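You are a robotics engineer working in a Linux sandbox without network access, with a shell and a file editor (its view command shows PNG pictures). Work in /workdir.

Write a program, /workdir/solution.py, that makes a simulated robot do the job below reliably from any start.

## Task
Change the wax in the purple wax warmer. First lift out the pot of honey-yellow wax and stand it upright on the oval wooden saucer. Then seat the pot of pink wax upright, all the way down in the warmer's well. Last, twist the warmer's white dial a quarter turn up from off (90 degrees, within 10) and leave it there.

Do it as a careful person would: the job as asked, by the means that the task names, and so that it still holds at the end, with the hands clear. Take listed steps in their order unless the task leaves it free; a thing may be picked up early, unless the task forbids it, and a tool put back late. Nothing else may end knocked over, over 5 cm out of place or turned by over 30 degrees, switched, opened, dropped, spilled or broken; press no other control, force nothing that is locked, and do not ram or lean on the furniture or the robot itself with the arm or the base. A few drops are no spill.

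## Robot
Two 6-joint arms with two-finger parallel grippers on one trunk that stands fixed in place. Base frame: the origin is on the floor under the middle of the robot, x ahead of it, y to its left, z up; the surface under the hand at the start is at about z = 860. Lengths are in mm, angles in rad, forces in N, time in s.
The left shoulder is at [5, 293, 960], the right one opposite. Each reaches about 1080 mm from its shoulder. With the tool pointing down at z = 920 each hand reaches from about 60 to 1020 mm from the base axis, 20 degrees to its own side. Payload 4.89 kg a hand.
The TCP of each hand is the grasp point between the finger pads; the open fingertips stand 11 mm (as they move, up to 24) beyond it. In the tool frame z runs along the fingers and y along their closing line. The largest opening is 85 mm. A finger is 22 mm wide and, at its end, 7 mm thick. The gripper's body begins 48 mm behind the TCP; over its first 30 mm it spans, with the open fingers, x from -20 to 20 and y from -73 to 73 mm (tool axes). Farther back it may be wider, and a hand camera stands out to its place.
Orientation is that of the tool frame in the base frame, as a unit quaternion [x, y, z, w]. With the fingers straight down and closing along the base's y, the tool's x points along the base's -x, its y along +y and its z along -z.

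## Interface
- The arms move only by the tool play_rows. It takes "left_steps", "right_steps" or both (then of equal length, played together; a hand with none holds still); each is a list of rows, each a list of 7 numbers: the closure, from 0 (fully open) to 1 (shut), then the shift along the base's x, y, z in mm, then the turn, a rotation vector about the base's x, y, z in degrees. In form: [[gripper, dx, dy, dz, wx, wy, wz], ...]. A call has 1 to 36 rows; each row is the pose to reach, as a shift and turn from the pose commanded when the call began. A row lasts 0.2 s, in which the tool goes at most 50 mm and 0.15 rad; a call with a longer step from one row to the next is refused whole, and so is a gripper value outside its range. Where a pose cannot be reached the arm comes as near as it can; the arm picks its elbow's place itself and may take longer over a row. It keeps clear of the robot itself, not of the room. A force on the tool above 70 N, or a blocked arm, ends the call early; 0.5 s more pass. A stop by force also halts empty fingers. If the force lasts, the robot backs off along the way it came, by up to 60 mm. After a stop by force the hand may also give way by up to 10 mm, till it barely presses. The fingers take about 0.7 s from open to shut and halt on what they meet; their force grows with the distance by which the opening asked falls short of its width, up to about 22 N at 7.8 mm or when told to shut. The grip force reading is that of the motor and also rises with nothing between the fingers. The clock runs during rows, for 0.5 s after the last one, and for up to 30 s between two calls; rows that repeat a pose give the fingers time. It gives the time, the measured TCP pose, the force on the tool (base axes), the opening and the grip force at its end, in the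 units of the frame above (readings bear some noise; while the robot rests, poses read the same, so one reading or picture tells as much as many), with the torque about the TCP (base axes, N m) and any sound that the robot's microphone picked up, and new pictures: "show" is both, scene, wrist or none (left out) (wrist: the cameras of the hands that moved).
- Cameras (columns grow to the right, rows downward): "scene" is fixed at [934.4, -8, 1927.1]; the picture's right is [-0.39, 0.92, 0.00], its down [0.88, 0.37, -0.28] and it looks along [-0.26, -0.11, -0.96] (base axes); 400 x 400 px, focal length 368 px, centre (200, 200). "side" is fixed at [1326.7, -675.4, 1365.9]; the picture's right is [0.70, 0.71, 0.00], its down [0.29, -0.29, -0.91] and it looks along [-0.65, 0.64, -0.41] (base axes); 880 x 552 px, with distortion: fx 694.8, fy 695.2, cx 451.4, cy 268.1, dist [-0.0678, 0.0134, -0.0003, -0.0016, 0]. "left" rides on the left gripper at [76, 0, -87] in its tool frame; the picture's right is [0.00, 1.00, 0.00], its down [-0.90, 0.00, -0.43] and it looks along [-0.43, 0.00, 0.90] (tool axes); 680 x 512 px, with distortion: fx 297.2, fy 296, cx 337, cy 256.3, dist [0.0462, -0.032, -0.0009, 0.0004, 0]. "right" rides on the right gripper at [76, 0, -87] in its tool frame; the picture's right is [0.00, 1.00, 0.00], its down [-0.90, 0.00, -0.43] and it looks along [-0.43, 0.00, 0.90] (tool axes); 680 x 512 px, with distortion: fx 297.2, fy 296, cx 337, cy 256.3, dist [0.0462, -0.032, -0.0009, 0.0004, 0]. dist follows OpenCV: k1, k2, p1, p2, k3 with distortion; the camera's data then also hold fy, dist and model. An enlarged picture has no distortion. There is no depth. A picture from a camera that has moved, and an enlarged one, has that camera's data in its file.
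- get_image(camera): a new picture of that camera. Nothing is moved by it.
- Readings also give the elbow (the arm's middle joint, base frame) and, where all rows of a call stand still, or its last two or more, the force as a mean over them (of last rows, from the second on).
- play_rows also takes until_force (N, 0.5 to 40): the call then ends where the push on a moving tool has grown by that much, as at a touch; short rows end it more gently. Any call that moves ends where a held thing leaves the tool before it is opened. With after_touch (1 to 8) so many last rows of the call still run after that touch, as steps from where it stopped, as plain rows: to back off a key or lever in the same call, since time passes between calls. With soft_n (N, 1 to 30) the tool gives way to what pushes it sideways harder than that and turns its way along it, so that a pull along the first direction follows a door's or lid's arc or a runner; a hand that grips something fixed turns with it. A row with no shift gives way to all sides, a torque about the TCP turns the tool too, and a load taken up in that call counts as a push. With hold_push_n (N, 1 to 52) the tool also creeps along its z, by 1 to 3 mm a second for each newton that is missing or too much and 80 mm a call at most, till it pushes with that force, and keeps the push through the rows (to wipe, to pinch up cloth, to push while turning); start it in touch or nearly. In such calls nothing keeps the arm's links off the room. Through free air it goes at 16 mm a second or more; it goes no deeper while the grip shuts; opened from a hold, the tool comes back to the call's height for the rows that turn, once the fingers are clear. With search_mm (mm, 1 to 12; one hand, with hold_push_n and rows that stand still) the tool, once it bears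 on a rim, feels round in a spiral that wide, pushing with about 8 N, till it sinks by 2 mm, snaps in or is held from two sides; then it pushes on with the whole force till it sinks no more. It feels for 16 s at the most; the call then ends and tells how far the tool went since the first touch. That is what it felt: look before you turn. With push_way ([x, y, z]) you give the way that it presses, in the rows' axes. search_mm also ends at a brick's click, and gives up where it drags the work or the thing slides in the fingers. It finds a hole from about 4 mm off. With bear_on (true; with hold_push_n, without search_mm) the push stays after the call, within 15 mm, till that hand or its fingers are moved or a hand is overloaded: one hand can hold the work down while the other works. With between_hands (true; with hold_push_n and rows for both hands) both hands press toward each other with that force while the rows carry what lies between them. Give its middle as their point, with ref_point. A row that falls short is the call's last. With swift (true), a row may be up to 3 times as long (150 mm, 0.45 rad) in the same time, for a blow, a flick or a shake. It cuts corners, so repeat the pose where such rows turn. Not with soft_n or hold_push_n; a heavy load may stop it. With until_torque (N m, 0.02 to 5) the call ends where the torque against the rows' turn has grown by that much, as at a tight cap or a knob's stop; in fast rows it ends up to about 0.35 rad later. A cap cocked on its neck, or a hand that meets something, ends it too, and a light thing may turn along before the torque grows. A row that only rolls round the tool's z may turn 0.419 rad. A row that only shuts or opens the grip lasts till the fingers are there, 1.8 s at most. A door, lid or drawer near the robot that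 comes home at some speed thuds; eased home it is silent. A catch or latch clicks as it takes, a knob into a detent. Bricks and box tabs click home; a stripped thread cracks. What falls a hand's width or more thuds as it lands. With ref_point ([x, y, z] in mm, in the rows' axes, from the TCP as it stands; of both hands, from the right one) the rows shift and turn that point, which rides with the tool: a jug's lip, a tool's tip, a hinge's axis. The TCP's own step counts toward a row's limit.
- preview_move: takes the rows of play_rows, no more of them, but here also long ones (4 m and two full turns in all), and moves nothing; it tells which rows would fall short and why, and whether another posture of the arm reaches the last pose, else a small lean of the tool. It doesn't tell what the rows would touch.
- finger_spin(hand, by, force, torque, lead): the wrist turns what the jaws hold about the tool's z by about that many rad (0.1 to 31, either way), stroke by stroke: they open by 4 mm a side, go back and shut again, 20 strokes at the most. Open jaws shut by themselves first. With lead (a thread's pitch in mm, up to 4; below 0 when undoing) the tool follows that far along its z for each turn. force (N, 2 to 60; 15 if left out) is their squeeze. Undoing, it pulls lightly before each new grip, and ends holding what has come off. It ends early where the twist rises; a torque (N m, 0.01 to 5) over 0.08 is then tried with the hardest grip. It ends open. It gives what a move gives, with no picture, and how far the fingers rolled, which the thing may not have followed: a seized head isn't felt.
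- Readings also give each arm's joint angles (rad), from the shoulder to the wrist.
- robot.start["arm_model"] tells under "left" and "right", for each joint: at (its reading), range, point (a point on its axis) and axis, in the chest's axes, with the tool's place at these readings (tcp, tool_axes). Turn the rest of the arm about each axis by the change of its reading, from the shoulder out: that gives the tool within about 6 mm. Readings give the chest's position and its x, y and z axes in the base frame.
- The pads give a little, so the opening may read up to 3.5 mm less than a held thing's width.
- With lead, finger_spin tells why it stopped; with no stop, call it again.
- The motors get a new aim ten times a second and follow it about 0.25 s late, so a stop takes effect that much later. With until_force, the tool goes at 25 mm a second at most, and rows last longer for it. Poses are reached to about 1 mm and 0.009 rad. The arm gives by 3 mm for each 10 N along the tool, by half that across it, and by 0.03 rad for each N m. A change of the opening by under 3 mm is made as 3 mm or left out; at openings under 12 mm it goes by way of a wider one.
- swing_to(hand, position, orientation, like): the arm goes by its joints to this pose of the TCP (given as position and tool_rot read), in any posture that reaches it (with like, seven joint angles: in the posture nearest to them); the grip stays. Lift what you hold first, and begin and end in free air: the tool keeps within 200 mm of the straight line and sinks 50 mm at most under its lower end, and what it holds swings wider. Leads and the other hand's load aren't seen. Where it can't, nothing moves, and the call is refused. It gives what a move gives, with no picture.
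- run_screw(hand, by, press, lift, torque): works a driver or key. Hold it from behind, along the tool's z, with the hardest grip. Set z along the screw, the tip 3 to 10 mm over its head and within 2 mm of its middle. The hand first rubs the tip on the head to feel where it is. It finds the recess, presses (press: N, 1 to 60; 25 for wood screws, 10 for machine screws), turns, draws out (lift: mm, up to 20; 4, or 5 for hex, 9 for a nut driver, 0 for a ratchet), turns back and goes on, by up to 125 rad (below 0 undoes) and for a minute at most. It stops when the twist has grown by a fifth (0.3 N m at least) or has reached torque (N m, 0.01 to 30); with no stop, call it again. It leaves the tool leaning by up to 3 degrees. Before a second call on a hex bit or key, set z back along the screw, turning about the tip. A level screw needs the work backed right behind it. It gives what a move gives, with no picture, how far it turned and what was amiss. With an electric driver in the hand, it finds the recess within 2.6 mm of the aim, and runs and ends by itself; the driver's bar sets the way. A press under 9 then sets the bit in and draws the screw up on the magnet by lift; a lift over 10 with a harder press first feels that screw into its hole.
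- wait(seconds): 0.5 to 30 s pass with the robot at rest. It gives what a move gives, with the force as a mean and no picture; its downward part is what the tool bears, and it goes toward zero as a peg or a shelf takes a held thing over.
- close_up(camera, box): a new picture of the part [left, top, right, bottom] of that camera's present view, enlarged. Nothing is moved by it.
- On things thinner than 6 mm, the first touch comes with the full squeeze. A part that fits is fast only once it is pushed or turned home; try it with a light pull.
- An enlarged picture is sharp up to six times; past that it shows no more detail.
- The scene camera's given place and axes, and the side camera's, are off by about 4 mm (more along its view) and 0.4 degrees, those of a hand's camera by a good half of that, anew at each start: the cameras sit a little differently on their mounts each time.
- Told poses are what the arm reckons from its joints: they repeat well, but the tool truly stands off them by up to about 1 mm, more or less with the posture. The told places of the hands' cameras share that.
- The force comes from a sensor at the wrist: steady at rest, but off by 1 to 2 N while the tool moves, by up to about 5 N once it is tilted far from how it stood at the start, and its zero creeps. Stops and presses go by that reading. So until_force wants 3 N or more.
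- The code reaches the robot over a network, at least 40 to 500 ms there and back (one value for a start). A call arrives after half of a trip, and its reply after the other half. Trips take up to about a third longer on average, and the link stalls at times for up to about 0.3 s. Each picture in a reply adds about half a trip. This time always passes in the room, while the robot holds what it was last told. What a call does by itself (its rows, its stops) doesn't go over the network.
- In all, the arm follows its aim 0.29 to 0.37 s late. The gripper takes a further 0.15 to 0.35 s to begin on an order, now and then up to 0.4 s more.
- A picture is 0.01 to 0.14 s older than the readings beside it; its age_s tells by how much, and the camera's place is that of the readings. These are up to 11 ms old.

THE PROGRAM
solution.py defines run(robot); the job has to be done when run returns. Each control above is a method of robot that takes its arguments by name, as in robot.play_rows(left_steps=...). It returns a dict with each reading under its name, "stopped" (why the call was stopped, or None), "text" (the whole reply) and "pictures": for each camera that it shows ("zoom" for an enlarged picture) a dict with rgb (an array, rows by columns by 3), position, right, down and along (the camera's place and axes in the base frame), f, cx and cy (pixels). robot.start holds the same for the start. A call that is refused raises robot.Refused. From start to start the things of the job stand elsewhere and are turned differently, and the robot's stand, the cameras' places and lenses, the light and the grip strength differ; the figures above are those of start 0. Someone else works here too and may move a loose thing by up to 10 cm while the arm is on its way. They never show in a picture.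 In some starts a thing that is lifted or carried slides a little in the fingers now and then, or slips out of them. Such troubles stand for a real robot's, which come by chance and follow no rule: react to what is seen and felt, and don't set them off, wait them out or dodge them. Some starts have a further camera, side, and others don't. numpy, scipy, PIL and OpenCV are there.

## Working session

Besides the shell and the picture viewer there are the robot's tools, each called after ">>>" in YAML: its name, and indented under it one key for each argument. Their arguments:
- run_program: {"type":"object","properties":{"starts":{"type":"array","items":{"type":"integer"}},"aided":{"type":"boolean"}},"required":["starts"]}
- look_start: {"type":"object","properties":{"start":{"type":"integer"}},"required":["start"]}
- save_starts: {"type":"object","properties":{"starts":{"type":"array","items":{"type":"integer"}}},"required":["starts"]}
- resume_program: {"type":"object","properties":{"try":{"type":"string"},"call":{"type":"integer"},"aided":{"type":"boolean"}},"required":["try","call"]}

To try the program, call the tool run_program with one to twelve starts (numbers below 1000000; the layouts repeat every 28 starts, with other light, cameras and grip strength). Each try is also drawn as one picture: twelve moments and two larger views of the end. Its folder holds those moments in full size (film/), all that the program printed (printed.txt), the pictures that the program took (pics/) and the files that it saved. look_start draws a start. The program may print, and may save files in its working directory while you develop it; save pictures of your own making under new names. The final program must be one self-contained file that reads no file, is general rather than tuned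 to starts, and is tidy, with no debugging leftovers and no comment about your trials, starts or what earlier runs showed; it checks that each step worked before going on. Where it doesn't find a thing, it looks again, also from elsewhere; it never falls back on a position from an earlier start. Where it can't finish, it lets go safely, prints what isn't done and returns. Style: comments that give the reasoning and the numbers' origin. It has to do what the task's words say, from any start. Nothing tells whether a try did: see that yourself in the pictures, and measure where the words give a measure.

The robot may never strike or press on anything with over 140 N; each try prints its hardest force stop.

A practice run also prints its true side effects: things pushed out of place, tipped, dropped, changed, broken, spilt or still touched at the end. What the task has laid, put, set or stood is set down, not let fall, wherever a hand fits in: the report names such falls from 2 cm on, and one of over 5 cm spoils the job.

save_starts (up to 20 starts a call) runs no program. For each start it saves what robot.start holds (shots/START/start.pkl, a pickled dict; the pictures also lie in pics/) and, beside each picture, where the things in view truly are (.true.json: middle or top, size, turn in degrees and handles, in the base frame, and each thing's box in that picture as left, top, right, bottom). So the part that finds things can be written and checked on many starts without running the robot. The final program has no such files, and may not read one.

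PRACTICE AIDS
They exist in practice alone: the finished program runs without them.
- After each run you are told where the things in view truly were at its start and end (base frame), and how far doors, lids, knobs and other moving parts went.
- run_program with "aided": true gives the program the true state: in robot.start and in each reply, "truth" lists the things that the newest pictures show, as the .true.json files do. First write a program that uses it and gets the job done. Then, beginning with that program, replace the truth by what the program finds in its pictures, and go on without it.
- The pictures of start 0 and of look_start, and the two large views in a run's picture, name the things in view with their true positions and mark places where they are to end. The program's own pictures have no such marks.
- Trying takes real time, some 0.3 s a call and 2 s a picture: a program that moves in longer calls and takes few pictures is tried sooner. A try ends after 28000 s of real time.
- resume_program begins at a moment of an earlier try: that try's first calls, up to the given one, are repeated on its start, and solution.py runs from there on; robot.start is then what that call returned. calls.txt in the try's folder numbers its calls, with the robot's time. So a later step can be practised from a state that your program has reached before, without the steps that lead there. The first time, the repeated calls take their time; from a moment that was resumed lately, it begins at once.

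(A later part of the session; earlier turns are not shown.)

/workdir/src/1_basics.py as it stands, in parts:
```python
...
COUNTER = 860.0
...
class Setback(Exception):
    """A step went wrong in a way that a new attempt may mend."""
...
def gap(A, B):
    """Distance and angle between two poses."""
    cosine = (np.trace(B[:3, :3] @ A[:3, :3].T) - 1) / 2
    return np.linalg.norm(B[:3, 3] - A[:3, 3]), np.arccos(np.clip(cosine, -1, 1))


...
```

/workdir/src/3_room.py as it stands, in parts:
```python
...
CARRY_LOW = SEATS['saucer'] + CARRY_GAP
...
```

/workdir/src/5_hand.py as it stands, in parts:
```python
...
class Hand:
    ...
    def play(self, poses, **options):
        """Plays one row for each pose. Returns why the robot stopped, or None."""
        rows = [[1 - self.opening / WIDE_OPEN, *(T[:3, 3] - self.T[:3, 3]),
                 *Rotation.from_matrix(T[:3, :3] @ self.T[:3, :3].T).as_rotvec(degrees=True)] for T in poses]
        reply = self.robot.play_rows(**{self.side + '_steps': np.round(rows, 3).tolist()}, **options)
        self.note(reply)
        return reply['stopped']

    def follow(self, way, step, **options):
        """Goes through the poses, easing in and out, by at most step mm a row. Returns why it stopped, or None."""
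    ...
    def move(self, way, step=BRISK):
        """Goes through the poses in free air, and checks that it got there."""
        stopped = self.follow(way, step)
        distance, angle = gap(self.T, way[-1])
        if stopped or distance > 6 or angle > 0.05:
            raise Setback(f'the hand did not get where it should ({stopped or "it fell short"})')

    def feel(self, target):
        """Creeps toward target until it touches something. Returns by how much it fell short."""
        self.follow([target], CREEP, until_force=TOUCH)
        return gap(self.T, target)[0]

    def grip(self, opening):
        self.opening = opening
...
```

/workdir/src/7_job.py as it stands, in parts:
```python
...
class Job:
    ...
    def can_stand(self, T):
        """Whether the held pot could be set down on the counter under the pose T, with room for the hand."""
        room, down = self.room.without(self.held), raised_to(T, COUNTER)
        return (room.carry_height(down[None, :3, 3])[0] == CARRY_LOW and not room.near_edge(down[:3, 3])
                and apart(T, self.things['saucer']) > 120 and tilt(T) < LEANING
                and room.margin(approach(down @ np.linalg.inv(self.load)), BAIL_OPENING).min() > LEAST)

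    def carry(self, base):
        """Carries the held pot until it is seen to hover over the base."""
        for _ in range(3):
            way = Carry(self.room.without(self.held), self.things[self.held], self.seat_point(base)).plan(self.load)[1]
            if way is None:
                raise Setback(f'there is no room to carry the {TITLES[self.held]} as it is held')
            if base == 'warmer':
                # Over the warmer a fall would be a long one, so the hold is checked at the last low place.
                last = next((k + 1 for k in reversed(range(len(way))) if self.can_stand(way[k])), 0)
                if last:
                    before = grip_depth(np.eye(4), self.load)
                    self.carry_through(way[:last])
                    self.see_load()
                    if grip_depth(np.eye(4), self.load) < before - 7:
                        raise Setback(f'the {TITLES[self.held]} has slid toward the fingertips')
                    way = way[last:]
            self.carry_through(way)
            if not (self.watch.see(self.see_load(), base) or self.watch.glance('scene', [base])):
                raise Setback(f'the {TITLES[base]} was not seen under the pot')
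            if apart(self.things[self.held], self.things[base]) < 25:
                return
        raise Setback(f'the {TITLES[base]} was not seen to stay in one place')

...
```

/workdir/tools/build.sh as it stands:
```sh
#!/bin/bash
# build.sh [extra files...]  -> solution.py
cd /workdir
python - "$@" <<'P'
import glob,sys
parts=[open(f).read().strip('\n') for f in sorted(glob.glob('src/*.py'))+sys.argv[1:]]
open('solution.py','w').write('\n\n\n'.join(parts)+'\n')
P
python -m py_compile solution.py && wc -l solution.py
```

```bash
cd /workdir; wc -l src/*; cat runs/007_start40/log.txt | cut -c1-170
```

```text
  147 src/1_basics.py
  281 src/2_vision.py
  170 src/3_room.py
  166 src/4_plan.py
   67 src/5_hand.py
   82 src/6_watch.py
  301 src/7_job.py
 1214 total
SURVEY
  spot warmer s0.95 [ 995.2 -148.7  860. ] y-45 t0.0 (0.2s)
  zoom_in warmer s0.78 [ 995.1 -148.2  860.3] y-45 t0.1 (0.2s)
  spot saucer s1.00 [ 539.  -196.2  860. ] y31 t0.0 (0.0s)
  zoom_in saucer s0.94 [ 538.7 -197.2  860.2] y29 t0.0 (0.0s)
  spot honey s0.73 [ 994.7 -146.5  894. ] y136 t0.0 (0.2s)
  zoom_in honey s0.87 [ 994.8 -148.7  894. ] y-46 t0.0 (0.1s)
  spot pink s0.88 [ 683.7 -409.9  860. ] y158 t0.0 (0.2s)
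  zoom_in pink s0.88 [ 683.7 -410.4  860.1] y157 t0.1 (0.1s)
REACH_FOR honey saucer
  plan_grasp [35. 46.] (-1, 27) (0.4s)
  plan_travel n26 m59 (0.0s)
   t9.2 n24 [ 913.5 -197.2 1089.8] err 0.3 0.005 w17.2 F[0.4, 2.2, 2.1] 
  view #0
  spot honey s0.91 [ 997.7 -148.7  893.9] y-45 t0.1 (0.0s)
ANCHOR
  spot warmer s0.97 [ 997.4 -148.9  860.7] y-45 t0.1 (0.0s)
  spot saucer s0.95 [ 541.  -197.1  860.3] y32 t0.0 (0.0s)
  spot pink s0.45 [ 689.9 -384.1  860.1] y168 t0.1 (0.3s)
  zoom_in pink s0.33 [ 687.3 -385.   860.1] y-150 t0.1 (0.1s)
TAKE honey
   t12.6 n5 [ 964.8 -182.4 1032.4] err 0.6 0.007 w17.2 F[1.0, 2.2, 2.6] 
  view #1
  spot honey s0.91 [ 997.6 -149.   894.2] y-45 t0.1 (0.0s)
   t14.7 n4 [ 974.4 -173.4 1024. ] err 0.7 0.003 w17.2 F[-0.2, 2.2, 2.5] 
   t18.4 n14 [ 999.3 -147.2  998.6] err 0.2 0.003 w17.2 F[1.0, 2.0, 2.9] 
   t20.3 n2 [ 999.5 -147.2  998.3] err 0.4 0.003 w5.3 F[0.7, 1.8, 2.4] 
CARRY saucer
   t26.8 n28 [ 543.3 -198.9 1018.6] err 0.9 0.007 w5.3 F[0.9, 1.4, -2.5] 
  view #2
  see_held True [ 541.9 -199.   914.9] y-90 t0.0 depth 26.5 (0.1s)
  spot saucer s1.00 [ 541.1 -200.5  860.3] y28 t0.0 (0.0s)
SEAT saucer
   t28.9 n4 [ 543.2 -199.8  992.5] err 0.9 0.008 w5.3 F[1.2, 1.7, -1.5] 
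   t31.4 n9 [ 543.4 -200.   973. ] err 8.3 0.000 w5.6 F[0.6, 1.9, -2.1] stopped in row 9 (right hand): the force on the tool changed by as much as was asked; the commande
  lower 0.3 (0.0s)
RELEASE
   t33.1 n2 [ 542.3 -199.5  972.9] err 1.2 0.000 w16.8 F[0.8, 1.5, 1.9] 
   t36.4 n12 [ 448.4 -176.7 1064.5] err 1.0 0.000 w16.8 F[1.3, 2.0, 0.9] 
CHECK_SEATED honey saucer
  view #3
  spot honey s0.92 [ 541.8 -200.2  869. ] y-90 t0.1 (0.0s)
REACH_FOR pink warmer
  plan_grasp [35. 61.] (-1, 27) (0.3s)
  plan_travel n26 m12 (0.1s)
   t42.8 n24 [ 663.  -502.1 1056.8] err 0.9 0.004 w16.8 F[0.0, 2.4, 1.9] 
  view #4
  spot pink s0.85 [ 686.9 -411.5  860.5] y158 t0.0 (0.2s)
  spot saucer s1.00 [ 544.5 -205.6  860. ] y45 t0.0 (0.0s)
  spot honey s0.85 [ 541.8 -197.4  868.9] y-91 t0.1 (0.1s)
TAKE pink
   t45.8 n5 [ 664.3 -452.6  999.6] err 0.3 0.007 w16.8 F[0.2, 1.8, 2.1] 
  view #5
  spot pink s0.86 [ 686.5 -411.6  860.4] y158 t0.0 (0.0s)
   t47.9 n4 [ 669.8 -442.2  990.4] err 0.5 0.007 w16.8 F[0.1, 2.1, 2.9] 
   t51.6 n14 [ 687.  -409.8  964.8] err 0.6 0.005 w16.8 F[0.3, 2.0, 2.3] 
   t53.5 n2 [ 687.  -410.   964.6] err 0.3 0.002 w5.6 F[0.0, 1.3, 2.5] 
CARRY warmer
   t57.4 n15 [ 844.8 -231.5 1077.5] err 1.2 0.007 w5.6 F[0.2, 1.5, -1.1] 
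  view #6
  see_held True [ 845.1 -231.8  973.2] y159 t0.0 depth 25.0 (0.1s)
   t60.6 n9 [ 996.5 -149.1 1091.9] err 0.9 0.002 w5.6 F[-0.6, 2.4, -1.1] 
  view #7
  see_held True [ 996.9 -149.5  988. ] y158 t0.0 depth 25.3 (0.1s)
  spot warmer s0.96 [ 996.6 -148.4  861.1] y-46 t0.1 (0.0s)
SEAT warmer
   t62.5 n3 [ 996.5 -147.3 1088.7] err 0.7 0.000 w5.6 F[-0.1, 2.2, -0.8] 
   t68.6 n27 [ 997.  -147.3  998.8] err 8.9 0.000 w5.6 F[-0.1, 2.2, -0.4] stopped in row 27 (right hand): the force on the tool changed by as much as was asked; the comma
  lower 0.9 (0.0s)
RELEASE
   t70.3 n2 [ 997.  -147.2  999. ] err 0.2 0.000 w16.8 F[0.4, 2.6, 2.0] 
   t73.6 n12 [ 971.3 -241.3 1090.5] err 0.7 0.000 w16.8 F[0.4, 2.1, 1.6] 
CHECK_SEATED pink warmer
  view #8
  spot pink s0.90 [ 997.7 -147.3  894.1] y158 t0.0 (0.0s)
TURN_DIAL
  plan_stroke [ 55. -22.  45.] (0.3s)
  plan_travel n20 m29 (0.0s)
   t78.6 n17 [ 887.  -230.9  940.1] err 0.8 0.023 w46.1 F[1.0, 1.4, 1.2] 
  view #9
  read_dial 0.2 [ 997.5 -149.2  860.6] y-45 t0.1 (0.0s)
   t82.7 n14 [ 917.7 -225.7  905. ] err 1.1 0.008 w46.1 F[0.6, 1.6, 1.7] 
   t84.6 n2 [ 917.6 -225.5  905.3] err 0.4 0.003 w24.5 F[0.1, 2.0, 1.6] 
   t88.3 n14 [ 921.2 -229.   905.2] err 0.6 0.004 w24.5 F[0.1, 1.2, 2.4] 
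   t90.0 n2 [ 921.2 -229.   905.2] err 0.0 0.000 w46.4 F[-0.2, 1.7, 2.1] 
   t92.1 n6 [ 913.6 -257.6  939. ] err 0.9 0.000 w46.8 F[-0.1, 1.9, 1.5] 
  view #10
  read_dial 44.7 [ 998.1 -147.6  860.4] y-45 t0.1 (0.0s)
  plan_stroke [ 55. -23.  45.] (0.3s)
  plan_travel n12 m57 (0.0s)
   t95.7 n10 [ 889.3 -231.2  939.3] err 0.4 0.039 w46.4 F[1.1, 1.1, 0.9] 
  view #11
  read_dial 45.1 [ 997.9 -148.9  860.5] y-45 t0.1 (0.0s)
   t99.8 n14 [ 917.9 -224.8  904.9] err 0.5 0.002 w46.4 F[0.6, 1.2, 1.7] 
   t101.7 n2 [ 917.9 -224.9  904.8] err 0.1 0.003 w24.5 F[0.5, 1.4, 1.5] 
   t105.4 n14 [ 921.4 -228.8  904.9] err 0.4 0.006 w24.5 F[-3.5, 1.8, 1.2] 
   t107.3 n2 [ 921.9 -228.9  905.2] err 0.6 0.000 w45.6 F[-0.3, 1.4, 1.4] 
   t109.4 n6 [ 913.7 -256.7  938.9] err 0.6 0.000 w45.6 F[0.3, 1.7, 1.6] 
  view #12
  read_dial 90.5 [ 998.  -147.4  860.5] y-45 t0.1 (0.0s)
  plan_travel n24 m57 (0.0s)
   t114.3 n18 [ 453.8 -329.  1250.7] err 0.8 0.007 w45.6 F[0.0, 0.3, 0.3] 
```

View /workdir/runs/007_start40/film.png

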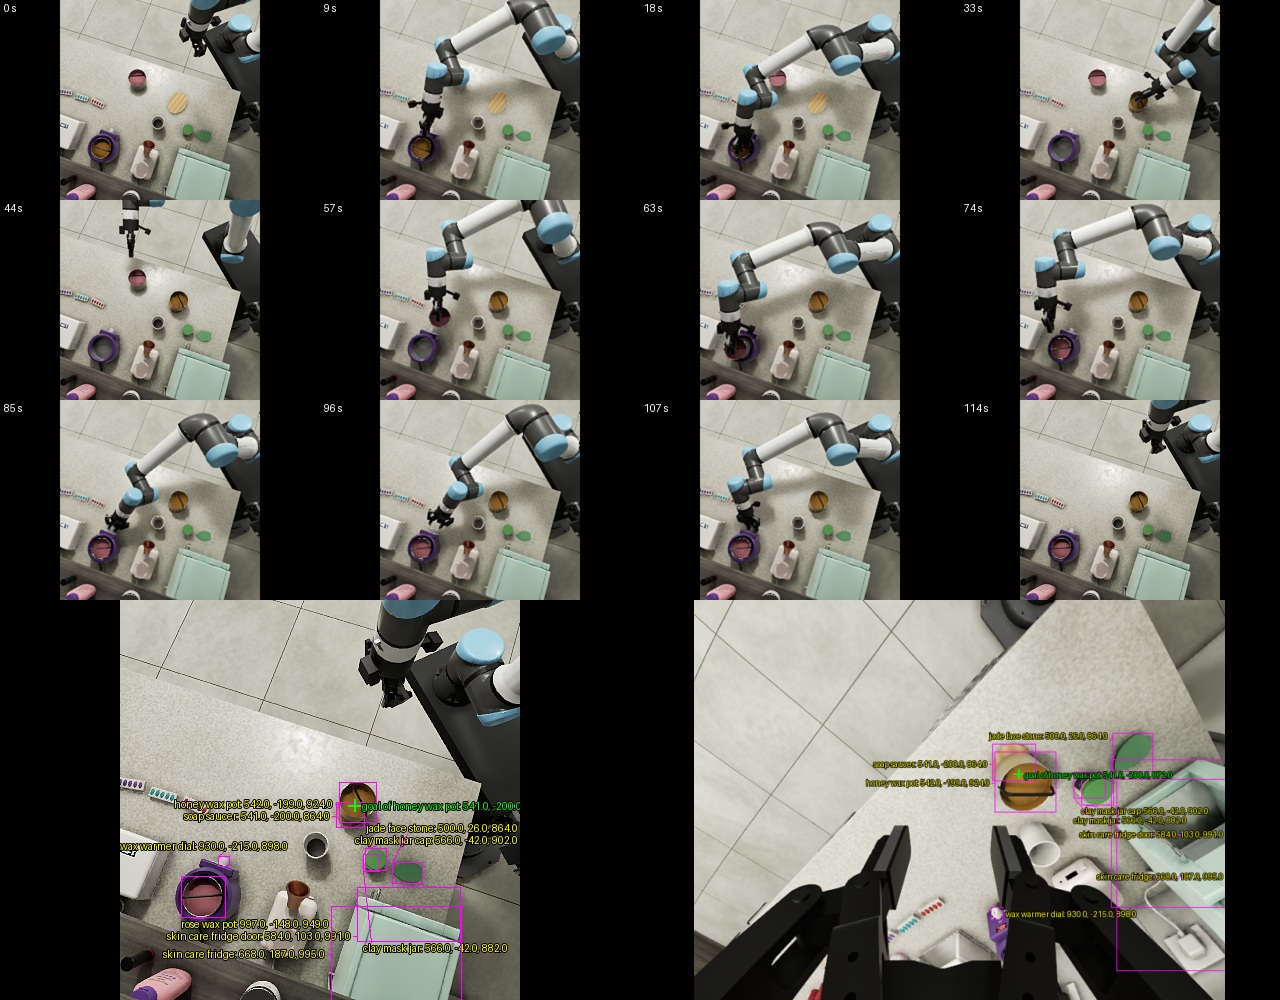

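```bash
cd /workdir; python - <<'E'
p='src/5_hand.py'; s=open(p).read()
s=s.replace('''        stopped = self.follow(way, step)
        distance, angle = gap(self.T, way[-1])
        if stopped or distance > 6 or angle > 0.05:
            raise Setback(f'the hand did not get where it should ({stopped or "it fell short"})')
''','''        stopped = self.follow(way, step)
        if not stopped and not self.is_at(way[-1], 2):
            stopped = self.play([self.T])       # after a quick turn the wrist is still catching up
        if stopped or not self.is_at(way[-1], 6):
            raise Setback(f'the hand did not get where it should ({stopped or "it fell short"})')

    def is_at(self, target, tolerance):
        """Whether the TCP, and a point 150 mm from it, are within tolerance of the target's."""
        distance, angle = gap(self.T, target)
        return max(distance, 150 * angle) < tolerance
''')
open(p,'w').write(s)
p='src/7_job.py'; s=open(p).read()
s=s.replace('''                last = next((k + 1 for k in reversed(range(len(way))) if self.can_stand(way[k])), 0)
''','''                low = [k for k, T in enumerate(way) if T[2, 3] < COUNTER + CARRY_LOW + 1 and self.can_stand(T)]
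                last = max(low, default=-1) + 1
''')
open(p,'w').write(s)
E
tools/build.sh tools/log.py
```

```text
1285 solution.py
```

>>> run_program:
  starts: [42,43,44,45,46,47,48,49,50,51,52,66]

```text
start 42: the program ran to its end; ended at 145 s after 69 calls; force stops 0; side effects: none; picture: runs/008_start42/film.png
truly, at the start (base frame, mm): honey wax pot middle [1032.0, -113.0, 948.0], turned -45.0 degrees; soap saucer middle [718.0, -453.0, 864.0], turned 111.0 degrees; rose wax pot middle [891.0, -235.0, 915.0], turned 124.0 degrees; wax warmer well top [1032.0, -113.0, 894.0], turned -45.0 degrees; wax warmer dial middle [966.0, -180.0, 898.0], turned to 0.0 degrees (shut 0.0, open 180.0); skin care fridge door middle [620.0, 138.0, 991.0], turned to 0.0 degrees (shut 0.0, open 110.0); clay mask jar cap middle [601.0, -7.0, 902.0], turned -45.0 degrees; jade face stone middle [535.0, 61.0, 864.0], turned -30.0 degrees; skin care fridge middle [704.0, 223.0, 995.0], turned -45.0 degrees; clay mask jar middle [601.0, -7.0, 882.0], turned -45.0 degrees; jewellery chest bottom drawer middle [779.0, 298.0, 1285.0], slid to 0.0 (shut 0.0, open 90.0); jewellery chest middle drawer middle [779.0, 298.0, 1327.0], slid to 0.0 (shut 0.0, open 90.0); jewellery chest middle [781.0, 301.0, 1335.0], turned -45.0 degrees; jewellery chest top drawer middle [779.0, 298.0, 1369.0], slid to 0.0 (shut 0.0, open 90.0); facial steamer nozzle middle [821.0, -13.0, 1044.0], turned to 0.2 degrees (shut -25.0, open 20.0); face wash bottle middle [876.0, 177.0, 1342.0], turned -46.0 degrees
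truly, at the end (base frame, mm): honey wax pot middle [718.0, -452.0, 924.0], turned -44.0 degrees; soap saucer middle [718.0, -453.0, 864.0], turned 111.0 degrees; rose wax pot middle [1032.0, -113.0, 949.0], turned 122.0 degrees; wax warmer well top [1032.0, -114.0, 894.0], turned -45.0 degrees; wax warmer dial middle [965.0, -180.0, 898.0], turned to 90.3 degrees (shut 0.0, open 180.0); skin care fridge door middle [620.0, 138.0, 991.0], turned to 0.0 degrees (shut 0.0, open 110.0); clay mask jar cap middle [601.0, -7.0, 902.0], turned -45.0 degrees; jade face stone middle [535.0, 61.0, 864.0], turned -30.0 degrees; skin care fridge middle [704.0, 223.0, 995.0], turned -45.0 degrees; clay mask jar middle [601.0, -7.0, 882.0], turned -45.0 degrees; jewellery chest bottom drawer middle [779.0, 298.0, 1285.0], slid to 0.0 (shut 0.0, open 90.0); jewellery chest middle drawer middle [779.0, 298.0, 1327.0], slid to 0.0 (shut 0.0, open 90.0); jewellery chest middle [781.0, 301.0, 1335.0], turned -45.0 degrees; jewellery chest top drawer middle [779.0, 298.0, 1369.0], slid to 0.0 (shut 0.0, open 90.0); facial steamer nozzle middle [821.0, -13.0, 1044.0], turned to 0.2 degrees (shut -25.0, open 20.0); face wash bottle middle [876.0, 177.0, 1342.0], turned -46.0 degrees
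truly, parts that move: wax warmer dial turns from 0 (shut) to 180 (open) degrees: 0 at the start, 0 to 90.3 on the way, 90.3 at the end; skin care fridge door turns from 0 (shut) to 110 (open) degrees: 0 at the start, 0 to 0 on the way, 0 at the end; jewellery chest bottom drawer slides from 0 (shut) to 90 (open) mm: 0 at the start, 0 to 0 on the way, 0 at the end; jewellery chest middle drawer slides from 0 (shut) to 90 (open) mm: 0 at the start, 0 to 0 on the way, 0 at the end; jewellery chest top drawer slides from 0 (shut) to 90 (open) mm: 0 at the start, 0 to 0 on the way, 0 at the end; facial steamer nozzle turns from -25 (shut) to 20 (open) degrees: 0.2 at the start, 0.2 to 0.2 on the way, 0.2 at the end; facial steamer switch turns from -11 (shut) to 11 (open) degrees: -11 at the start, -11 to -11 on the way, -11 at the end
Done: stand the pot of honey wax on the saucer.
Trying again: the pot of pink wax slipped out of the fingers.
Done: seat the pot of pink wax in the warmer.
Done: turn the dial a quarter turn up.

start 43: the program ran to its end; ended at 120 s after 65 calls; force stops 0; side effects: none; picture: runs/008_start43/film.png
truly, at the start (base frame, mm): honey wax pot middle [1032.0, -184.0, 948.0], turned -45.0 degrees; soap saucer middle [535.0, -284.0, 864.0], turned 102.0 degrees; rose wax pot middle [810.0, -531.0, 915.0], turned 103.0 degrees; wax warmer dial middle [966.0, -250.0, 898.0], turned to 0.0 degrees (shut 0.0, open 180.0); skin care fridge door middle [620.0, 67.0, 991.0], turned to 0.0 degrees (shut 0.0, open 110.0); eye gel jar middle [672.0, 177.0, 1010.0], turned -45.0 degrees; jade face stone middle [535.0, -10.0, 864.0], turned -30.0 degrees; clay mask jar cap middle [601.0, -78.0, 902.0], turned -45.0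 degrees; clay mask jar middle [601.0, -78.0, 882.0], turned -45.0 degrees; skin care fridge middle [704.0, 152.0, 995.0], turned -45.0 degrees; jewellery chest bottom drawer middle [779.0, 227.0, 1285.0], slid to 0.0 (shut 0.0, open 90.0)
truly, at the end (base frame, mm): honey wax pot middle [535.0, -284.0, 924.0], turned -29.0 degrees; soap saucer middle [535.0, -284.0, 864.0], turned 102.0 degrees; rose wax pot middle [1032.0, -184.0, 949.0], turned 103.0 degrees; wax warmer well top [1032.0, -184.0, 894.0], turned -45.0 degrees; wax warmer dial middle [965.0, -250.0, 898.0], turned to 89.7 degrees (shut 0.0, open 180.0); skin care fridge door middle [620.0, 67.0, 991.0], turned to 0.0 degrees (shut 0.0, open 110.0); eye gel jar middle [672.0, 177.0, 1010.0], turned -45.0 degrees; jade face stone middle [535.0, -10.0, 864.0], turned -30.0 degrees; clay mask jar cap middle [601.0, -78.0, 902.0], turned -45.0 degrees; clay mask jar middle [601.0, -78.0, 882.0], turned -45.0 degrees; skin care fridge middle [704.0, 152.0, 995.0], turned -45.0 degrees; jewellery chest bottom drawer middle [779.0, 227.0, 1285.0], slid to 0.0 (shut 0.0, open 90.0)
truly, parts that move: wax warmer dial turns from 0 (shut) to 180 (open) degrees: 0 at the start, 0 to 89.7 on the way, 89.7 at the end; skin care fridge door turns from 0 (shut) to 110 (open) degrees: 0 at the start, 0 to 0 on the way, 0 at the end; jewellery chest bottom drawer slides from 0 (shut) to 90 (open) mm: 0 at the start, 0 to 0 on the way, 0 at the end; facial steamer nozzle turns from -25 (shut) to 20 (open) degrees: 0.2 at the start, 0.2 to 0.2 on the way, 0.2 at the end; facial steamer switch turns from -11 (shut) to 11 (open) degrees: -11 at the start, -11 to -11 on the way, -11 at the end; make-up chest top drawer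 slides from 0 (shut) to 540 (open) mm: 0 at the start, 0 to 0 on the way, 0 at the end; make-up chest third drawer slides from 0 (shut) to 540 (open) mm: 0 at the start, 0 to 0 on the way, 0 at the end; night mask tube flip top turns from 0 (shut) to 150 (open) degrees: -0 at the start, -0 to -0 on the way, -0 at the end
Done: stand the pot of honey wax on the saucer.
Done: seat the pot of pink wax in the warmer.
Done: turn the dial a quarter turn up.

start 44: the program ran to its end; ended at 105 s after 56 calls; force stops 0; side effects: none; picture: runs/008_start44/film.png
truly, at the start (base frame, mm): honey wax pot middle [1032.0, -113.0, 948.0], turned -45.0 degrees; soap saucer middle [607.0, -230.0, 864.0], turned -35.0 degrees; rose wax pot middle [762.0, -440.0, 915.0], turned -145.0 degrees; wax warmer well top [1032.0, -113.0, 894.0], turned -45.0 degrees; wax warmer dial middle [966.0, -180.0, 898.0], turned to 0.0 degrees (shut 0.0, open 180.0); skin care fridge door middle [620.0, 138.0, 991.0], turned to 0.0 degrees (shut 0.0, open 110.0); jade face stone middle [535.0, 61.0, 864.0], turned -30.0 degrees; clay mask jar cap middle [601.0, -7.0, 902.0], turned -45.0 degrees; clay mask jar middle [601.0, -7.0, 882.0], turned -45.0 degrees; skin care fridge middle [704.0, 223.0, 995.0], turned -45.0 degrees
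truly, at the end (base frame, mm): honey wax pot middle [607.0, -229.0, 924.0], turned -44.0 degrees; soap saucer middle [607.0, -230.0, 864.0], turned -35.0 degrees; rose wax pot middle [1032.0, -112.0, 949.0], turned -68.0 degrees; wax warmer well top [1032.0, -113.0, 894.0], turned -45.0 degrees; wax warmer dial middle [965.0, -179.0, 898.0], turned to 89.7 degrees (shut 0.0, open 180.0); skin care fridge door middle [620.0, 138.0, 991.0], turned to 0.0 degrees (shut 0.0, open 110.0); jade face stone middle [535.0, 61.0, 864.0], turned -30.0 degrees; clay mask jar cap middle [601.0, -7.0, 902.0], turned -45.0 degrees; clay mask jar middle [601.0, -7.0, 882.0], turned -45.0 degrees; skin care fridge middle [704.0, 223.0, 995.0], turned -45.0 degrees
truly, parts that move: wax warmer dial turns from 0 (shut) to 180 (open) degrees: 0 at the start, 0 to 89.7 on the way, 89.7 at the end; skin care fridge door turns from 0 (shut) to 110 (open) degrees: 0 at the start, 0 to 0 on the way, 0 at the end; facial steamer nozzle turns from -25 (shut) to 20 (open) degrees: 0.2 at the start, 0.2 to 0.2 on the way, 0.2 at the end; facial steamer switch turns from -11 (shut) to 11 (open) degrees: -11 at the start, -11 to -11 on the way, -11 at the end; make-up chest top drawer slides from 0 (shut) to 540 (open) mm: 0 at the start, 0 to 0 on the way, 0 at the end; night mask tube flip top turns from 0 (shut) to 150 (open) degrees: -0 at the start, -0 to -0 on the way, -0 at the end
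Done: stand the pot of honey wax on the saucer.
Done: seat the pot of pink wax in the warmer.
Done: turn the dial a quarter turn up.

start 45: the program ran to its end; ended at 98 s after 54 calls; force stops 0; side effects: none; picture: runs/008_start45/film.png
truly, at the start (base frame, mm): honey wax pot middle [1032.0, -184.0, 948.0], turned -45.0 degrees; soap saucer middle [621.0, -443.0, 864.0], turned 34.0 degrees; rose wax pot middle [763.0, -332.0, 915.0], turned -28.0 degrees; wax warmer dial middle [966.0, -250.0, 898.0], turned to 0.0 degrees (shut 0.0, open 180.0); skin care fridge door middle [620.0, 67.0, 991.0], turned to 0.0 degrees (shut 0.0, open 110.0); eye gel jar cap middle [672.0, 177.0, 1026.0], turned -45.0 degrees; eye gel jar middle [672.0, 177.0, 1010.0], turned -45.0 degrees; filling cup middle [728.0, -177.0, 903.0], turned -45.0 degrees; jade face stone middle [535.0, -10.0, 864.0], turned -30.0 degrees; clay mask jar cap middle [601.0, -78.0, 902.0], turned -45.0 degrees; skin care fridge middle [704.0, 152.0, 995.0], turned -45.0 degrees; clay mask jar middle [601.0, -78.0, 882.0], turned -45.0 degrees; facial steamer nozzle middle [821.0, -84.0, 1044.0], turned to 0.2 degrees (shut -25.0, open 20.0); jewellery chest bottom drawer middle [779.0, 227.0, 1285.0], slid to 0.0 (shut 0.0, open 90.0); jewellery chest middle drawer middle [779.0, 227.0, 1327.0], slid to 0.0 (shut 0.0, open 90.0)
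truly, at the end (base frame, mm): honey wax pot middle [621.0, -442.0, 924.0], turned -44.0 degrees; soap saucer middle [621.0, -443.0, 864.0], turned 34.0 degrees; rose wax pot middle [1031.0, -184.0, 949.0], turned -58.0 degrees; wax warmer well top [1032.0, -184.0, 894.0], turned -45.0 degrees; wax warmer dial middle [966.0, -251.0, 898.0], turned to 89.9 degrees (shut 0.0, open 180.0); skin care fridge door middle [620.0, 67.0, 991.0], turned to 0.0 degrees (shut 0.0, open 110.0); eye gel jar cap middle [672.0, 177.0, 1026.0], turned -45.0 degrees; eye gel jar middle [672.0, 177.0, 1010.0], turned -45.0 degrees; filling cup middle [728.0, -177.0, 903.0], turned -45.0 degrees; jade face stone middle [535.0, -10.0, 864.0], turned -30.0 degrees; clay mask jar cap middle [601.0, -78.0, 902.0], turned -45.0 degrees; skin care fridge middle [704.0, 152.0, 995.0], turned -45.0 degrees; clay mask jar middle [601.0, -78.0, 882.0], turned -45.0 degrees; facial steamer nozzle middle [821.0, -84.0, 1044.0], turned to 0.2 degrees (shut -25.0, open 20.0); jewellery chest bottom drawer middle [779.0, 227.0, 1285.0], slid to 0.0 (shut 0.0, open 90.0); jewellery chest middle drawer middle [779.0, 227.0, 1327.0], slid to 0.0 (shut 0.0, open 90.0)
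truly, parts that move: wax warmer dial turns from 0 (shut) to 180 (open) degrees: 0 at the start, 0 to 89.9 on the way, 89.9 at the end; skin care fridge door turns from 0 (shut) to 110 (open) degrees: 0 at the start, 0 to 0 on the way, 0 at the end; facial steamer nozzle turns from -25 (shut) to 20 (open) degrees: 0.2 at the start, 0.2 to 0.2 on the way, 0.2 at the end; jewellery chest bottom drawer slides from 0 (shut) to 90 (open) mm: 0 at the start, 0 to 0 on the way, 0 at the end; jewellery chest middle drawer slides from 0 (shut) to 90 (open) mm: 0 at the start, 0 to 0 on the way, 0 at the end; facial steamer switch turns from -11 (shut) to 11 (open) degrees: -11 at the start, -11 to -11 on the way, -11 at the end; night mask tube flip top turns from 0 (shut) to 150 (open) degrees: -0 at the start, -0 to -0 on the way, -0 at the end
Done: stand the pot of honey wax on the saucer.
Done: seat the pot of pink wax in the warmer.
Done: turn the dial a quarter turn up.

start 46: the program ran to its end; ended at 185 s after 109 calls; force stops 0; side effects: none; picture: runs/008_start46/film.png
truly, at the start (base frame, mm): honey wax pot middle [997.0, -148.0, 948.0], turned -45.0 degrees; soap saucer middle [405.0, -185.0, 864.0], turned 63.0 degrees; rose wax pot middle [756.0, -487.0, 915.0], turned 17.0 degrees; wax warmer well top [997.0, -148.0, 894.0], turned -45.0 degrees; wax warmer dial middle [931.0, -215.0, 898.0], turned to 0.0 degrees (shut 0.0, open 180.0); skin care fridge door middle [584.0, 103.0, 991.0], turned to 0.0 degrees (shut 0.0, open 110.0); clay mask jar cap middle [566.0, -42.0, 902.0], turned -45.0 degrees; jade face stone middle [500.0, 26.0, 864.0], turned -30.0 degrees; clay mask jar middle [566.0, -42.0, 882.0], turned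 -45.0 degrees; eye gel jar middle [636.0, 212.0, 1010.0], turned -45.0 degrees; skin care fridge middle [668.0, 187.0, 995.0], turned -45.0 degrees; facial steamer nozzle middle [786.0, -49.0, 1044.0], turned to 0.2 degrees (shut -25.0, open 20.0); jewellery chest bottom drawer middle [743.0, 263.0, 1285.0], slid to 0.0 (shut 0.0, open 90.0)
truly, at the end (base frame, mm): honey wax pot middle [406.0, -184.0, 924.0], turned 8.0 degrees; soap saucer middle [405.0, -185.0, 864.0], turned 63.0 degrees; rose wax pot middle [999.0, -146.0, 949.0], turned 20.0 degrees; wax warmer well top [997.0, -148.0, 894.0], turned -45.0 degrees; wax warmer dial middle [930.0, -215.0, 898.0], turned to 89.9 degrees (shut 0.0, open 180.0); skin care fridge door middle [584.0, 103.0, 991.0], turned to 0.0 degrees (shut 0.0, open 110.0); clay mask jar cap middle [566.0, -42.0, 902.0], turned -45.0 degrees; jade face stone middle [500.0, 26.0, 864.0], turned -30.0 degrees; clay mask jar middle [566.0, -42.0, 882.0], turned -45.0 degrees; eye gel jar middle [636.0, 212.0, 1010.0], turned -45.0 degrees; skin care fridge middle [668.0, 187.0, 995.0], turned -45.0 degrees; facial steamer nozzle middle [786.0, -49.0, 1044.0], turned to 0.2 degrees (shut -25.0, open 20.0); jewellery chest bottom drawer middle [743.0, 263.0, 1285.0], slid to 0.0 (shut 0.0, open 90.0)
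truly, parts that move: wax warmer dial turns from 0 (shut) to 180 (open) degrees: 0 at the start, 0 to 89.9 on the way, 89.9 at the end; skin care fridge door turns from 0 (shut) to 110 (open) degrees: 0 at the start, 0 to 0 on the way, 0 at the end; facial steamer nozzle turns from -25 (shut) to 20 (open) degrees: 0.2 at the start, 0.2 to 0.2 on the way, 0.2 at the end; jewellery chest bottom drawer slides from 0 (shut) to 90 (open) mm: 0 at the start, 0 to 0 on the way, 0 at the end; facial steamer switch turns from -11 (shut) to 11 (open) degrees: -11 at the start, -11 to -11 on the way, -11 at the end; make-up chest top drawer slides from 0 (shut) to 540 (open) mm: 0 at the start, 0 to 0 on the way, 0 at the end; night mask tube flip top turns from 0 (shut) to 150 (open) degrees: -0 at the start, -0 to -0 on the way, -0 at the end
Trying again: the pot of honey wax slipped out of the fingers.
Done: stand the pot of honey wax on the saucer.
Trying again: the pot of pink wax slipped out of the fingers.
Trying again: the pot of pink wax slipped out of the fingers.
Done: seat the pot of pink wax in the warmer.
Trying again: the hand did not get where it should (it fell short).
Trying again: the hand did not get where it should (it fell short).
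Trying again: the hand did not get where it should (it fell short).
Done: turn the dial a quarter turn up.

start 47: the program ran to its end; ended at 106 s after 58 calls; force stops 0; side effects: none; picture: runs/008_start47/film.png
truly, at the start (base frame, mm): honey wax pot middle [997.0, -148.0, 948.0], turned -45.0 degrees; soap saucer middle [421.0, -238.0, 864.0], turned -122.0 degrees; rose wax pot middle [703.0, -345.0, 915.0], turned 19.0 degrees; wax warmer well top [997.0, -148.0, 894.0], turned -45.0 degrees; wax warmer dial middle [931.0, -215.0, 898.0], turned to 0.0 degrees (shut 0.0, open 180.0); skin care fridge door middle [584.0, 103.0, 991.0], turned to 0.0 degrees (shut 0.0, open 110.0); clay mask jar cap middle [566.0, -42.0, 902.0], turned -45.0 degrees; jade face stone middle [500.0, 26.0, 864.0], turned -30.0 degrees; serum bottle middle [693.0, 156.0, 1030.0], turned -45.0 degrees; eye gel jar middle [636.0, 212.0, 1010.0], turned -45.0 degrees; clay mask jar middle [566.0, -42.0, 882.0], turned -45.0 degrees; skin care fridge middle [668.0, 187.0, 995.0], turned -45.0 degrees; facial steamer nozzle middle [786.0, -49.0, 1044.0], turned to 0.2 degrees (shut -25.0, open 20.0); filling cup middle [693.0, -141.0, 903.0], turned -45.0 degrees; facial steamer switch middle [763.0, -26.0, 902.0], turned to -11.0 degrees (shut -11.0, open 11.0); jewellery chest bottom drawer middle [743.0, 263.0, 1285.0], slid to 0.0 (shut 0.0, open 90.0)
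truly, at the end (base frame, mm): honey wax pot middle [421.0, -238.0, 924.0], turned 0.0 degrees; soap saucer middle [421.0, -238.0, 864.0], turned -122.0 degrees; rose wax pot middle [997.0, -149.0, 949.0], turned 20.0 degrees; wax warmer well top [997.0, -149.0, 894.0], turned -44.0 degrees; wax warmer dial middle [931.0, -216.0, 898.0], turned to 90.0 degrees (shut 0.0, open 180.0); skin care fridge door middle [584.0, 103.0, 991.0], turned to 0.0 degrees (shut 0.0, open 110.0); clay mask jar cap middle [566.0, -42.0, 902.0], turned -45.0 degrees; jade face stone middle [500.0, 26.0, 864.0], turned -30.0 degrees; serum bottle middle [693.0, 156.0, 1030.0], turned -45.0 degrees; eye gel jar middle [636.0, 212.0, 1010.0], turned -45.0 degrees; clay mask jar middle [566.0, -42.0, 882.0], turned -45.0 degrees; skin care fridge middle [668.0, 187.0, 995.0], turned -45.0 degrees; facial steamer nozzle middle [786.0, -49.0, 1044.0], turned to 0.2 degrees (shut -25.0, open 20.0); filling cup middle [693.0, -141.0, 903.0], turned -45.0 degrees; facial steamer switch middle [763.0, -26.0, 902.0], turned to -11.0 degrees (shut -11.0, open 11.0); jewellery chest bottom drawer middle [743.0, 263.0, 1285.0], slid to 0.0 (shut 0.0, open 90.0)
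truly, parts that move: wax warmer dial turns from 0 (shut) to 180 (open) degrees: 0 at the start, 0 to 90 on the way, 90 at the end; skin care fridge door turns from 0 (shut) to 110 (open) degrees: 0 at the start, 0 to 0 on the way, 0 at the end; facial steamer nozzle turns from -25 (shut) to 20 (open) degrees: 0.2 at the start, 0.2 to 0.2 on the way, 0.2 at the end; facial steamer switch turns from -11 (shut) to 11 (open) degrees: -11 at the start, -11 to -11 on the way, -11 at the end; jewellery chest bottom drawer slides from 0 (shut) to 90 (open) mm: 0 at the start, 0 to 0 on the way, 0 at the end; make-up chest top drawer slides from 0 (shut) to 540 (open) mm: 0 at the start, 0 to 0 on the way, 0 at the end
Done: stand the pot of honey wax on the saucer.
Done: seat the pot of pink wax in the warmer.
Done: turn the dial a quarter turn up.

start 48: the program ran to its end; ended at 115 s after 53 calls; force stops 0; side effects: none; picture: runs/008_start48/film.png
truly, at the start (base frame, mm): honey wax pot middle [997.0, -148.0, 948.0], turned -45.0 degrees; soap saucer middle [752.0, -415.0, 864.0], turned 138.0 degrees; rose wax pot middle [822.0, -209.0, 915.0], turned 0.0 degrees; wax warmer well top [997.0, -148.0, 894.0], turned -45.0 degrees; wax warmer dial middle [931.0, -215.0, 898.0], turned to 0.0 degrees (shut 0.0, open 180.0); skin care fridge door middle [584.0, 103.0, 991.0], turned to 0.0 degrees (shut 0.0, open 110.0); clay mask jar cap middle [566.0, -42.0, 902.0], turned -45.0 degrees; jade face stone middle [500.0, 26.0, 864.0], turned -30.0 degrees; clay mask jar middle [566.0, -42.0, 882.0], turned -45.0 degrees; skin care fridge middle [668.0, 187.0, 995.0], turned -45.0 degrees; facial steamer nozzle middle [786.0, -49.0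, 1044.0], turned to 0.2 degrees (shut -25.0, open 20.0); jewellery chest bottom drawer middle [743.0, 263.0, 1285.0], slid to 0.0 (shut 0.0, open 90.0); jewellery chest middle drawer middle [743.0, 263.0, 1327.0], slid to 0.0 (shut 0.0, open 90.0); filling cup middle [693.0, -141.0, 903.0], turned -45.0 degrees; jewellery chest middle [746.0, 265.0, 1335.0], turned -45.0 degrees; facial steamer switch middle [763.0, -26.0, 902.0], turned to -11.0 degrees (shut -11.0, open 11.0)
truly, at the end (base frame, mm): honey wax pot middle [752.0, -414.0, 924.0], turned -44.0 degrees; soap saucer middle [752.0, -415.0, 864.0], turned 138.0 degrees; rose wax pot middle [996.0, -149.0, 949.0], turned -31.0 degrees; wax warmer well top [996.0, -149.0, 894.0], turned -46.0 degrees; wax warmer dial middle [929.0, -214.0, 898.0], turned to 90.3 degrees (shut 0.0, open 180.0); skin care fridge door middle [584.0, 103.0, 991.0], turned to 0.0 degrees (shut 0.0, open 110.0); clay mask jar cap middle [566.0, -42.0, 902.0], turned -45.0 degrees; jade face stone middle [500.0, 26.0, 864.0], turned -30.0 degrees; clay mask jar middle [566.0, -42.0, 882.0], turned -45.0 degrees; skin care fridge middle [668.0, 187.0, 995.0], turned -45.0 degrees; facial steamer nozzle middle [786.0, -49.0, 1044.0], turned to 0.2 degrees (shut -25.0, open 20.0); jewellery chest bottom drawer middle [743.0, 263.0, 1285.0], slid to 0.0 (shut 0.0, open 90.0); jewellery chest middle drawer middle [743.0, 263.0, 1327.0], slid to 0.0 (shut 0.0, open 90.0); filling cup middle [693.0, -141.0, 903.0], turned -45.0 degrees; jewellery chest middle [746.0, 265.0, 1335.0], turned -45.0 degrees; facial steamer switch middle [763.0, -26.0, 902.0], turned to -11.0 degrees (shut -11.0, open 11.0)
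truly, parts that move: wax warmer dial turns from 0 (shut) to 180 (open) degrees: 0 at the start, 0 to 90.3 on the way, 90.3 at the end; skin care fridge door turns from 0 (shut) to 110 (open) degrees: 0 at the start, 0 to 0 on the way, 0 at the end; facial steamer nozzle turns from -25 (shut) to 20 (open) degrees: 0.2 at the start, 0.2 to 0.2 on the way, 0.2 at the end; jewellery chest bottom drawer slides from 0 (shut) to 90 (open) mm: 0 at the start, 0 to 0 on the way, 0 at the end; jewellery chest middle drawer slides from 0 (shut) to 90 (open) mm: 0 at the start, 0 to 0 on the way, 0 at the end; facial steamer switch turns from -11 (shut) to 11 (open) degrees: -11 at the start, -11 to -11 on the way, -11 at the end; nail lamp start button slides from 0 (shut) to 4 (open) mm: -0 at the start, -0 to -0 on the way, -0 at the end
Done: stand the pot of honey wax on the saucer.
Done: seat the pot of pink wax in the warmer.
Done: turn the dial a quarter turn up.

start 49: the program ran to its end; ended at 134 s after 75 calls; force stops 0; side effects: none; picture: runs/008_start49/film.png
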